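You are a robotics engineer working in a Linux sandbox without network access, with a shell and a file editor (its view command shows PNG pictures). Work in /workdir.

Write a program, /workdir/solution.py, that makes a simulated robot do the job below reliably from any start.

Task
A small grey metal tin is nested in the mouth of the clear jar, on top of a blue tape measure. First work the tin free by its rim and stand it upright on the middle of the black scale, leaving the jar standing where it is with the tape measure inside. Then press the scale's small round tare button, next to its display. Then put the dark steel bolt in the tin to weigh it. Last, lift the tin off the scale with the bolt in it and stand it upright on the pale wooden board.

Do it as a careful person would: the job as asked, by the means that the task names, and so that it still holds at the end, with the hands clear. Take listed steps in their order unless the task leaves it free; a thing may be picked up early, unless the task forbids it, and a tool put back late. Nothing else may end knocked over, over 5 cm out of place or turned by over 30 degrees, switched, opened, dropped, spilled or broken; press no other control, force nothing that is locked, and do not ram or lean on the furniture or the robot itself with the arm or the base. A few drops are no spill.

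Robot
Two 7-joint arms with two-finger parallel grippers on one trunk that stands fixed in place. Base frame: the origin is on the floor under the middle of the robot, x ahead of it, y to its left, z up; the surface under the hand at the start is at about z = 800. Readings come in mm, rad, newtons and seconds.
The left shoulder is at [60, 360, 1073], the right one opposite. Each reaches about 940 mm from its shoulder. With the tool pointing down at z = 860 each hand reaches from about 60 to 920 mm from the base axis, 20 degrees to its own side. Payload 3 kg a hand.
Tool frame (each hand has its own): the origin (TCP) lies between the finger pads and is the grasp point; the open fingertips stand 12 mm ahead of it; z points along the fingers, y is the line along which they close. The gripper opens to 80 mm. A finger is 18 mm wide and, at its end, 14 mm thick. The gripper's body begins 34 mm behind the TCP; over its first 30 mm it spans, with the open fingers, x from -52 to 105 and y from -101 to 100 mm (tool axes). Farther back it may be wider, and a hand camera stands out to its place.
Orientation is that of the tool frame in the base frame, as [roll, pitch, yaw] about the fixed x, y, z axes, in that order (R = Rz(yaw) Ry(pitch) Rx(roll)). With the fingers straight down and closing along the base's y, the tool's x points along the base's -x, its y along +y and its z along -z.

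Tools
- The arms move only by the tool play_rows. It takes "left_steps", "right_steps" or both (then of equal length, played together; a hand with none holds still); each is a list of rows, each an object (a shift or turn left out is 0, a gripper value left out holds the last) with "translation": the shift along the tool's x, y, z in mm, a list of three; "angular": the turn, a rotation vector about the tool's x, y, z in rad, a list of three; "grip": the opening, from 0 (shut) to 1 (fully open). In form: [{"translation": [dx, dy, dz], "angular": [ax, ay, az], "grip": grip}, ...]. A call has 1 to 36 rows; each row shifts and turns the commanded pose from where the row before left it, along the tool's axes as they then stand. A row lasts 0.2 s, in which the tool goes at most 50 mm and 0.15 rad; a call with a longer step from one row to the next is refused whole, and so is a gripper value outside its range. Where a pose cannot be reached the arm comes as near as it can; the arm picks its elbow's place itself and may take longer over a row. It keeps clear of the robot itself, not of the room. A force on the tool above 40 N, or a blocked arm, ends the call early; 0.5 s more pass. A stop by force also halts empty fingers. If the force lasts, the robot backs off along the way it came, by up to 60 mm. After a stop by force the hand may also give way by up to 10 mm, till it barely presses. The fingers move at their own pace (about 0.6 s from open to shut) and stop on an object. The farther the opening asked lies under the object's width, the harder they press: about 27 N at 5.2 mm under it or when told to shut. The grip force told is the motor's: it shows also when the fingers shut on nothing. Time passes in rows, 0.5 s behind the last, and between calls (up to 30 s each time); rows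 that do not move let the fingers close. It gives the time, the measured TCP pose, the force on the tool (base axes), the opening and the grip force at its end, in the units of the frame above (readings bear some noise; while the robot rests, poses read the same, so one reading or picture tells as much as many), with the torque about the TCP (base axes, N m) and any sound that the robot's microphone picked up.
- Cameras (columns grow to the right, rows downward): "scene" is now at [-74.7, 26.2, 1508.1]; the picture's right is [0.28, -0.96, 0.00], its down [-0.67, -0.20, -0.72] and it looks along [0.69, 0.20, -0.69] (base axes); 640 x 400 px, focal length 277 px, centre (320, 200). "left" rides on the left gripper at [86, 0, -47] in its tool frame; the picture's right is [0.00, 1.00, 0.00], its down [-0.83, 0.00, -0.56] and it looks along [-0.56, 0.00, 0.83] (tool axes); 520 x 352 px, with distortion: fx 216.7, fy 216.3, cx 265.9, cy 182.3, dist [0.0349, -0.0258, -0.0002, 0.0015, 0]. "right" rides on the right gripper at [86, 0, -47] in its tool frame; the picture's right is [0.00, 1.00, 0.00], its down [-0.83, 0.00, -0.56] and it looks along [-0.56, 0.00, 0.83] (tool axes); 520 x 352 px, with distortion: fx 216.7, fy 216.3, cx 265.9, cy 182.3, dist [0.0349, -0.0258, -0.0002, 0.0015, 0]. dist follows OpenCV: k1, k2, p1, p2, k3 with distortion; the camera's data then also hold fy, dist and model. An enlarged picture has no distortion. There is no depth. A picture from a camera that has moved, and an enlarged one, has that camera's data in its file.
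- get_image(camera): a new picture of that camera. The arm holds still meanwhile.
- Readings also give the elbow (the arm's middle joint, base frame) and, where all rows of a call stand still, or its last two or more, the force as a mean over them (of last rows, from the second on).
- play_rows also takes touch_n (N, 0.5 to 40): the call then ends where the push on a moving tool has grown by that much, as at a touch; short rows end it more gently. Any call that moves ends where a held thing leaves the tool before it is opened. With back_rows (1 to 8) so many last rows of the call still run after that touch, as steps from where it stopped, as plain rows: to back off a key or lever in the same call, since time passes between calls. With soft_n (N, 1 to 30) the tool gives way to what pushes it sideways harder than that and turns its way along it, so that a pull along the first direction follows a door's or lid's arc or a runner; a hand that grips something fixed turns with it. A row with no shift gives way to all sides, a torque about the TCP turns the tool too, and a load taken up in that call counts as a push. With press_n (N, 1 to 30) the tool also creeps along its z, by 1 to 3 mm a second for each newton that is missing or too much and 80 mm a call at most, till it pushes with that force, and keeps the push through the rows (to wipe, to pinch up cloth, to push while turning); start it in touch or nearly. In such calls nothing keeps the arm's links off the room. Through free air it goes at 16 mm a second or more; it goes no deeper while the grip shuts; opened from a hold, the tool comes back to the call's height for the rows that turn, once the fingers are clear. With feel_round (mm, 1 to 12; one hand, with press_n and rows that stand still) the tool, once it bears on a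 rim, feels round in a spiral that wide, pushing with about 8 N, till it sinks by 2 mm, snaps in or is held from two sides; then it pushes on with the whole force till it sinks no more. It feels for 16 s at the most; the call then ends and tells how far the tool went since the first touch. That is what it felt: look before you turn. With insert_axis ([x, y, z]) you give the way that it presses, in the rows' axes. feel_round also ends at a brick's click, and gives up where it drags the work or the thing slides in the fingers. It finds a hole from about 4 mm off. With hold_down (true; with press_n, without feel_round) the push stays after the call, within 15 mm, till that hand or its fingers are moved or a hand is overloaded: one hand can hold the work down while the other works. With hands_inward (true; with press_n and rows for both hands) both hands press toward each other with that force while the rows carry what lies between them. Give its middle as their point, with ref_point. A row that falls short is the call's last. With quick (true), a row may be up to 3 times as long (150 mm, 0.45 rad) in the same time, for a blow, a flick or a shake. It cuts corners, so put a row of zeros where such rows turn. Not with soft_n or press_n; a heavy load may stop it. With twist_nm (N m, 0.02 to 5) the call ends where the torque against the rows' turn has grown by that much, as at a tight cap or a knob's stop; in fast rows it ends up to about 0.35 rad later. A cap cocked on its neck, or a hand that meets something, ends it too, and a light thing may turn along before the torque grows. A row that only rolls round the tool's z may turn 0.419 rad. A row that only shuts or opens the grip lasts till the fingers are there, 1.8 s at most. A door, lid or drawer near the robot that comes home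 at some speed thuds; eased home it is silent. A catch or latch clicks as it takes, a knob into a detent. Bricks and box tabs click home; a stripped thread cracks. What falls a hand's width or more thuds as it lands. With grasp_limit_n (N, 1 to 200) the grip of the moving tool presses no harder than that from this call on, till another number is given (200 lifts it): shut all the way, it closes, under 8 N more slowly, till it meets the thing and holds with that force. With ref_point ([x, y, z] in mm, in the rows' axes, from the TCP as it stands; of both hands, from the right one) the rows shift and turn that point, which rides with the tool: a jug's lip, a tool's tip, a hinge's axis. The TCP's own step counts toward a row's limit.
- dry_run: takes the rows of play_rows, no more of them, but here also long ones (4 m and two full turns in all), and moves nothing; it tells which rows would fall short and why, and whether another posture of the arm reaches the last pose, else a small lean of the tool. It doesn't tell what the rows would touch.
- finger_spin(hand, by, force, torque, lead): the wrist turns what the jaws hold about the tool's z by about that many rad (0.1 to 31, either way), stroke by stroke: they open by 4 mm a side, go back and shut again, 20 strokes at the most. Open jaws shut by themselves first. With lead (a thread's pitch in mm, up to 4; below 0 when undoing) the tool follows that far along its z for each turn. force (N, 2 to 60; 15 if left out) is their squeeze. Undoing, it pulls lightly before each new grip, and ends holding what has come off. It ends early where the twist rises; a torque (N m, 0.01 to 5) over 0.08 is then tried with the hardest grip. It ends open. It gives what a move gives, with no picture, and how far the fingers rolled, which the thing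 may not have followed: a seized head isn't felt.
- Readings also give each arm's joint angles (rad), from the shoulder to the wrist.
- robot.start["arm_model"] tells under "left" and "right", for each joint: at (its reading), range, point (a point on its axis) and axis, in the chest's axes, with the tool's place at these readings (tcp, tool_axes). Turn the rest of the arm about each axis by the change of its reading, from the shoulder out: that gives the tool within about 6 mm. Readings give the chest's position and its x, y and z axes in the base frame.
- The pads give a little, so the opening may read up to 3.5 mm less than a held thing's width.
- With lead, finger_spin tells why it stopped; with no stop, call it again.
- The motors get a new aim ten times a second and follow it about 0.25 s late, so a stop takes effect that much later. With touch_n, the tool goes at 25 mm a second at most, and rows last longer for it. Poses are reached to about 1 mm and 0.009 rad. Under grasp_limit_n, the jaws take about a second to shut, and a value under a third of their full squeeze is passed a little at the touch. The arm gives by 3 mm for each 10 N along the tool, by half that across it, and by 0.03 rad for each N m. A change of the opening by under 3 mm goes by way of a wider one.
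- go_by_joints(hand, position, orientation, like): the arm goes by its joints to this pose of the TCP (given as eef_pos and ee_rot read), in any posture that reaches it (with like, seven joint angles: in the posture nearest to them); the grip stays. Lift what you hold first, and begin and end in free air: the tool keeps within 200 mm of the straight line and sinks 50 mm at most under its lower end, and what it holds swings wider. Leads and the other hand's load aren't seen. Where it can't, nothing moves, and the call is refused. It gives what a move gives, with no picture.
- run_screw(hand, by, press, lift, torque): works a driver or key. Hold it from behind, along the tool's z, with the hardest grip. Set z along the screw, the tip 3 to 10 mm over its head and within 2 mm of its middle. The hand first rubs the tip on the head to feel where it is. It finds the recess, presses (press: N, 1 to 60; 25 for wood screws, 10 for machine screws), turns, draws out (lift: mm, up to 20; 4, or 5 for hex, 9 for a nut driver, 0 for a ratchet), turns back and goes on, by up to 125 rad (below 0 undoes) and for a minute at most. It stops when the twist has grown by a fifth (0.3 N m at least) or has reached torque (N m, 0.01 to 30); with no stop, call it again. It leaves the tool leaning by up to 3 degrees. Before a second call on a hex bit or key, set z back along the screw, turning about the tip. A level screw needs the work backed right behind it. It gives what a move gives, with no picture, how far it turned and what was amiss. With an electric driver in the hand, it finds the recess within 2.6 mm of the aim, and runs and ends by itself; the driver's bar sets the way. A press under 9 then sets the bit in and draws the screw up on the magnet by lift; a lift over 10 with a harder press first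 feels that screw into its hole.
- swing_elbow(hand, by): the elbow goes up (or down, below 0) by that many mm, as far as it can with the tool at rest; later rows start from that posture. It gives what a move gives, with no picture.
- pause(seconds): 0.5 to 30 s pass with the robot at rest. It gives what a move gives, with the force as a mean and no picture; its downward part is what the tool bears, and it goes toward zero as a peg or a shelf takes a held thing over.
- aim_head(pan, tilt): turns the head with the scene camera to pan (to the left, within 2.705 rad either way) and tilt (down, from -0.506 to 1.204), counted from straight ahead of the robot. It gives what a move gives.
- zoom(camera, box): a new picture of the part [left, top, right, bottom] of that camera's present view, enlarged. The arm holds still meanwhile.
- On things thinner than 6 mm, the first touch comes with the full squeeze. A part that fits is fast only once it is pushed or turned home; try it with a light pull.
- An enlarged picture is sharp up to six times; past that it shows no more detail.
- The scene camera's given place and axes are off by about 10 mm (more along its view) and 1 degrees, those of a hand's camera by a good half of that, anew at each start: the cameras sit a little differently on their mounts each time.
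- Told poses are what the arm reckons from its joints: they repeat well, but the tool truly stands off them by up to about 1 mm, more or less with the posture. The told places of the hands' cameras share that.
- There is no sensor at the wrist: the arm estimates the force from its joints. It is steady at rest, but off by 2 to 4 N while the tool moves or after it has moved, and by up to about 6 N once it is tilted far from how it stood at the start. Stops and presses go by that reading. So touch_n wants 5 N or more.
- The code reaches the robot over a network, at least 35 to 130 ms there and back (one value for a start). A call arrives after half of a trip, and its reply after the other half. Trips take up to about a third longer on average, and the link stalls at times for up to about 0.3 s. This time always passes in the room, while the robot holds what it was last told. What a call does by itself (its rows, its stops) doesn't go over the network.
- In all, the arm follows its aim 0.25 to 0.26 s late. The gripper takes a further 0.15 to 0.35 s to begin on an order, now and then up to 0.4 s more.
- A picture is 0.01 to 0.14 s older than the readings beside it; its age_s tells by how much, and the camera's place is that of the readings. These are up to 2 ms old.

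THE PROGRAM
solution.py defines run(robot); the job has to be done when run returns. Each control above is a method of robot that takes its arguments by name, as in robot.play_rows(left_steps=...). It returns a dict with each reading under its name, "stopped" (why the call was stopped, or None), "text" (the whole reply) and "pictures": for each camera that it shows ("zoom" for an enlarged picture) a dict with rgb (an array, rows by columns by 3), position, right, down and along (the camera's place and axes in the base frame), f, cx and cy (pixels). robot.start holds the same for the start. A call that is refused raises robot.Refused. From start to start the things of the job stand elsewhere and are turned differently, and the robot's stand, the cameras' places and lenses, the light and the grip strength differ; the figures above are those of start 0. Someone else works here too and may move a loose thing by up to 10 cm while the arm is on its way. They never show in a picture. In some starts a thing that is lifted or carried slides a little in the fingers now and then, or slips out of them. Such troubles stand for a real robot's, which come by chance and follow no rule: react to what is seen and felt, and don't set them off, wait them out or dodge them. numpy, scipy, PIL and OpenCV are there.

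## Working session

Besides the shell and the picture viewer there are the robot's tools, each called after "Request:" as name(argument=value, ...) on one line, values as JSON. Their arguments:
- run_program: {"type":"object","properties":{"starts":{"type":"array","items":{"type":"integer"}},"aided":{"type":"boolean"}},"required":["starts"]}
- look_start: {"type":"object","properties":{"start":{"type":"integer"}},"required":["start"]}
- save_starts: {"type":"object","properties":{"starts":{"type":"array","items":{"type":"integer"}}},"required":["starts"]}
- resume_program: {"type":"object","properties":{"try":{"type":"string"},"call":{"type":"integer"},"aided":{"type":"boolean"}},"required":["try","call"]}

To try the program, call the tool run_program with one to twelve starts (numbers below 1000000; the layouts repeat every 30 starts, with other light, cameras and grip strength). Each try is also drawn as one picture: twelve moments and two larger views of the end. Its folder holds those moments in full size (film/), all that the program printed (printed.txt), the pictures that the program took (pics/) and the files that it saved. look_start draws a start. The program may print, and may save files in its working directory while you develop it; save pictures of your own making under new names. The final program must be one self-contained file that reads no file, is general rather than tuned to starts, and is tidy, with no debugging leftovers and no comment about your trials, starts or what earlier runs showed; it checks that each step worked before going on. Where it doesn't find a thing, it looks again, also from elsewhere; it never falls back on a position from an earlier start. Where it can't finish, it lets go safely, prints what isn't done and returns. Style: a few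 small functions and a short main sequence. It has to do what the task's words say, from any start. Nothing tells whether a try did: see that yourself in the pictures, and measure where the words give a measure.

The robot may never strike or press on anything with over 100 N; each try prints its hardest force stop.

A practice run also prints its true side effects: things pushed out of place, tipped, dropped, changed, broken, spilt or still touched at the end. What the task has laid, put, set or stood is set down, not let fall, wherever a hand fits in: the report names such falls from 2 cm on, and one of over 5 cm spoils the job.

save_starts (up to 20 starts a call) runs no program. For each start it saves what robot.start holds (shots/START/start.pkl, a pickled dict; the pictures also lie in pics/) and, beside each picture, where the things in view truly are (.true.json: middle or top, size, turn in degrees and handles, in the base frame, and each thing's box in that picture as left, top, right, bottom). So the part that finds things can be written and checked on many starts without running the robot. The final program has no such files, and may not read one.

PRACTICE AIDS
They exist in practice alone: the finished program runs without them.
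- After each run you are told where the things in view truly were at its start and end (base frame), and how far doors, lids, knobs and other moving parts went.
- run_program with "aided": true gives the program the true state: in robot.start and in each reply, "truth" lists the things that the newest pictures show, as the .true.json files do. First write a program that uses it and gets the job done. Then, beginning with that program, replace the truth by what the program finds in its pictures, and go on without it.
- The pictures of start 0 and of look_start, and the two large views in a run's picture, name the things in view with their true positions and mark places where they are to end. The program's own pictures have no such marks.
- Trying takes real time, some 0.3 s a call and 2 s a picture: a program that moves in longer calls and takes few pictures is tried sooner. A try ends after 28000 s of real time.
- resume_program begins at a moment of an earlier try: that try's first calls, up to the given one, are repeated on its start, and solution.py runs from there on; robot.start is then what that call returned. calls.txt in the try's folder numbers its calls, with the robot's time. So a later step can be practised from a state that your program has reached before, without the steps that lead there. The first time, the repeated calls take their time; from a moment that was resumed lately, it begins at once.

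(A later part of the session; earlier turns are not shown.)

View /workdir/viz/m.png

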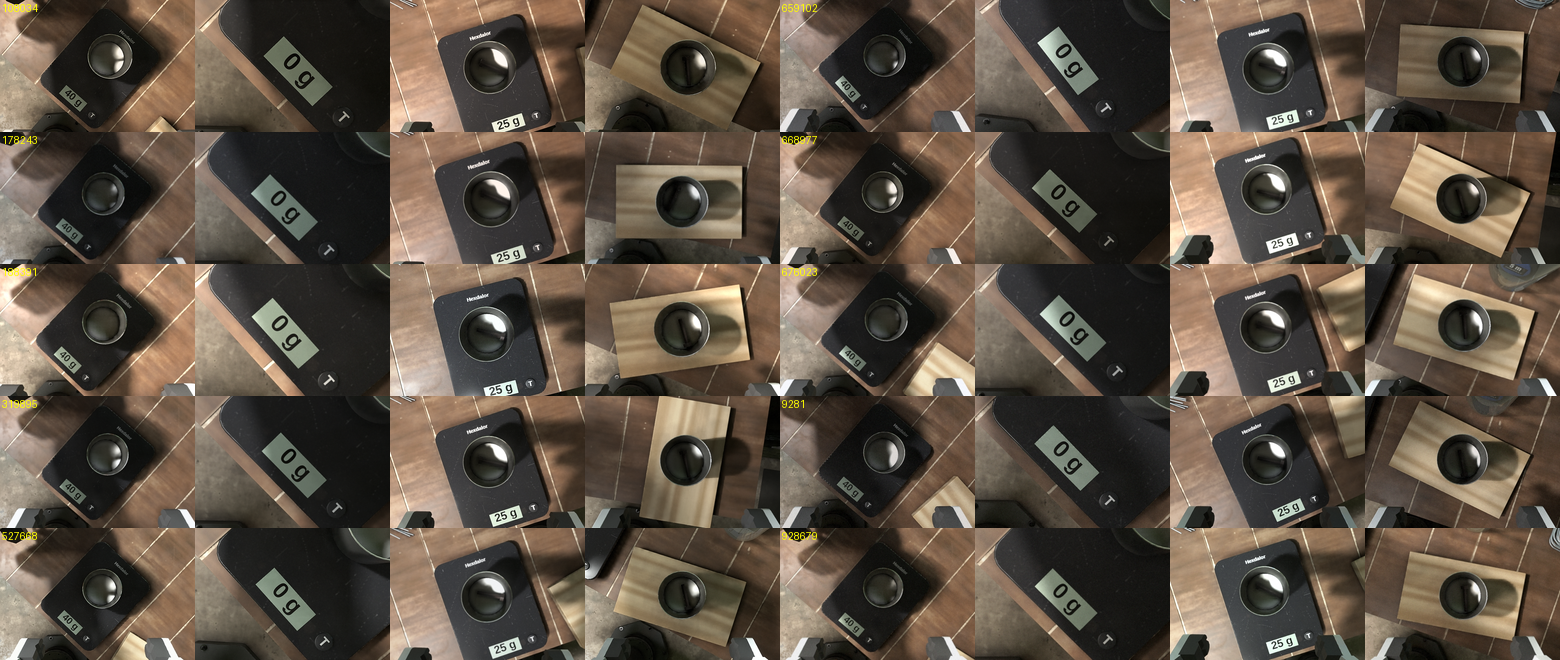

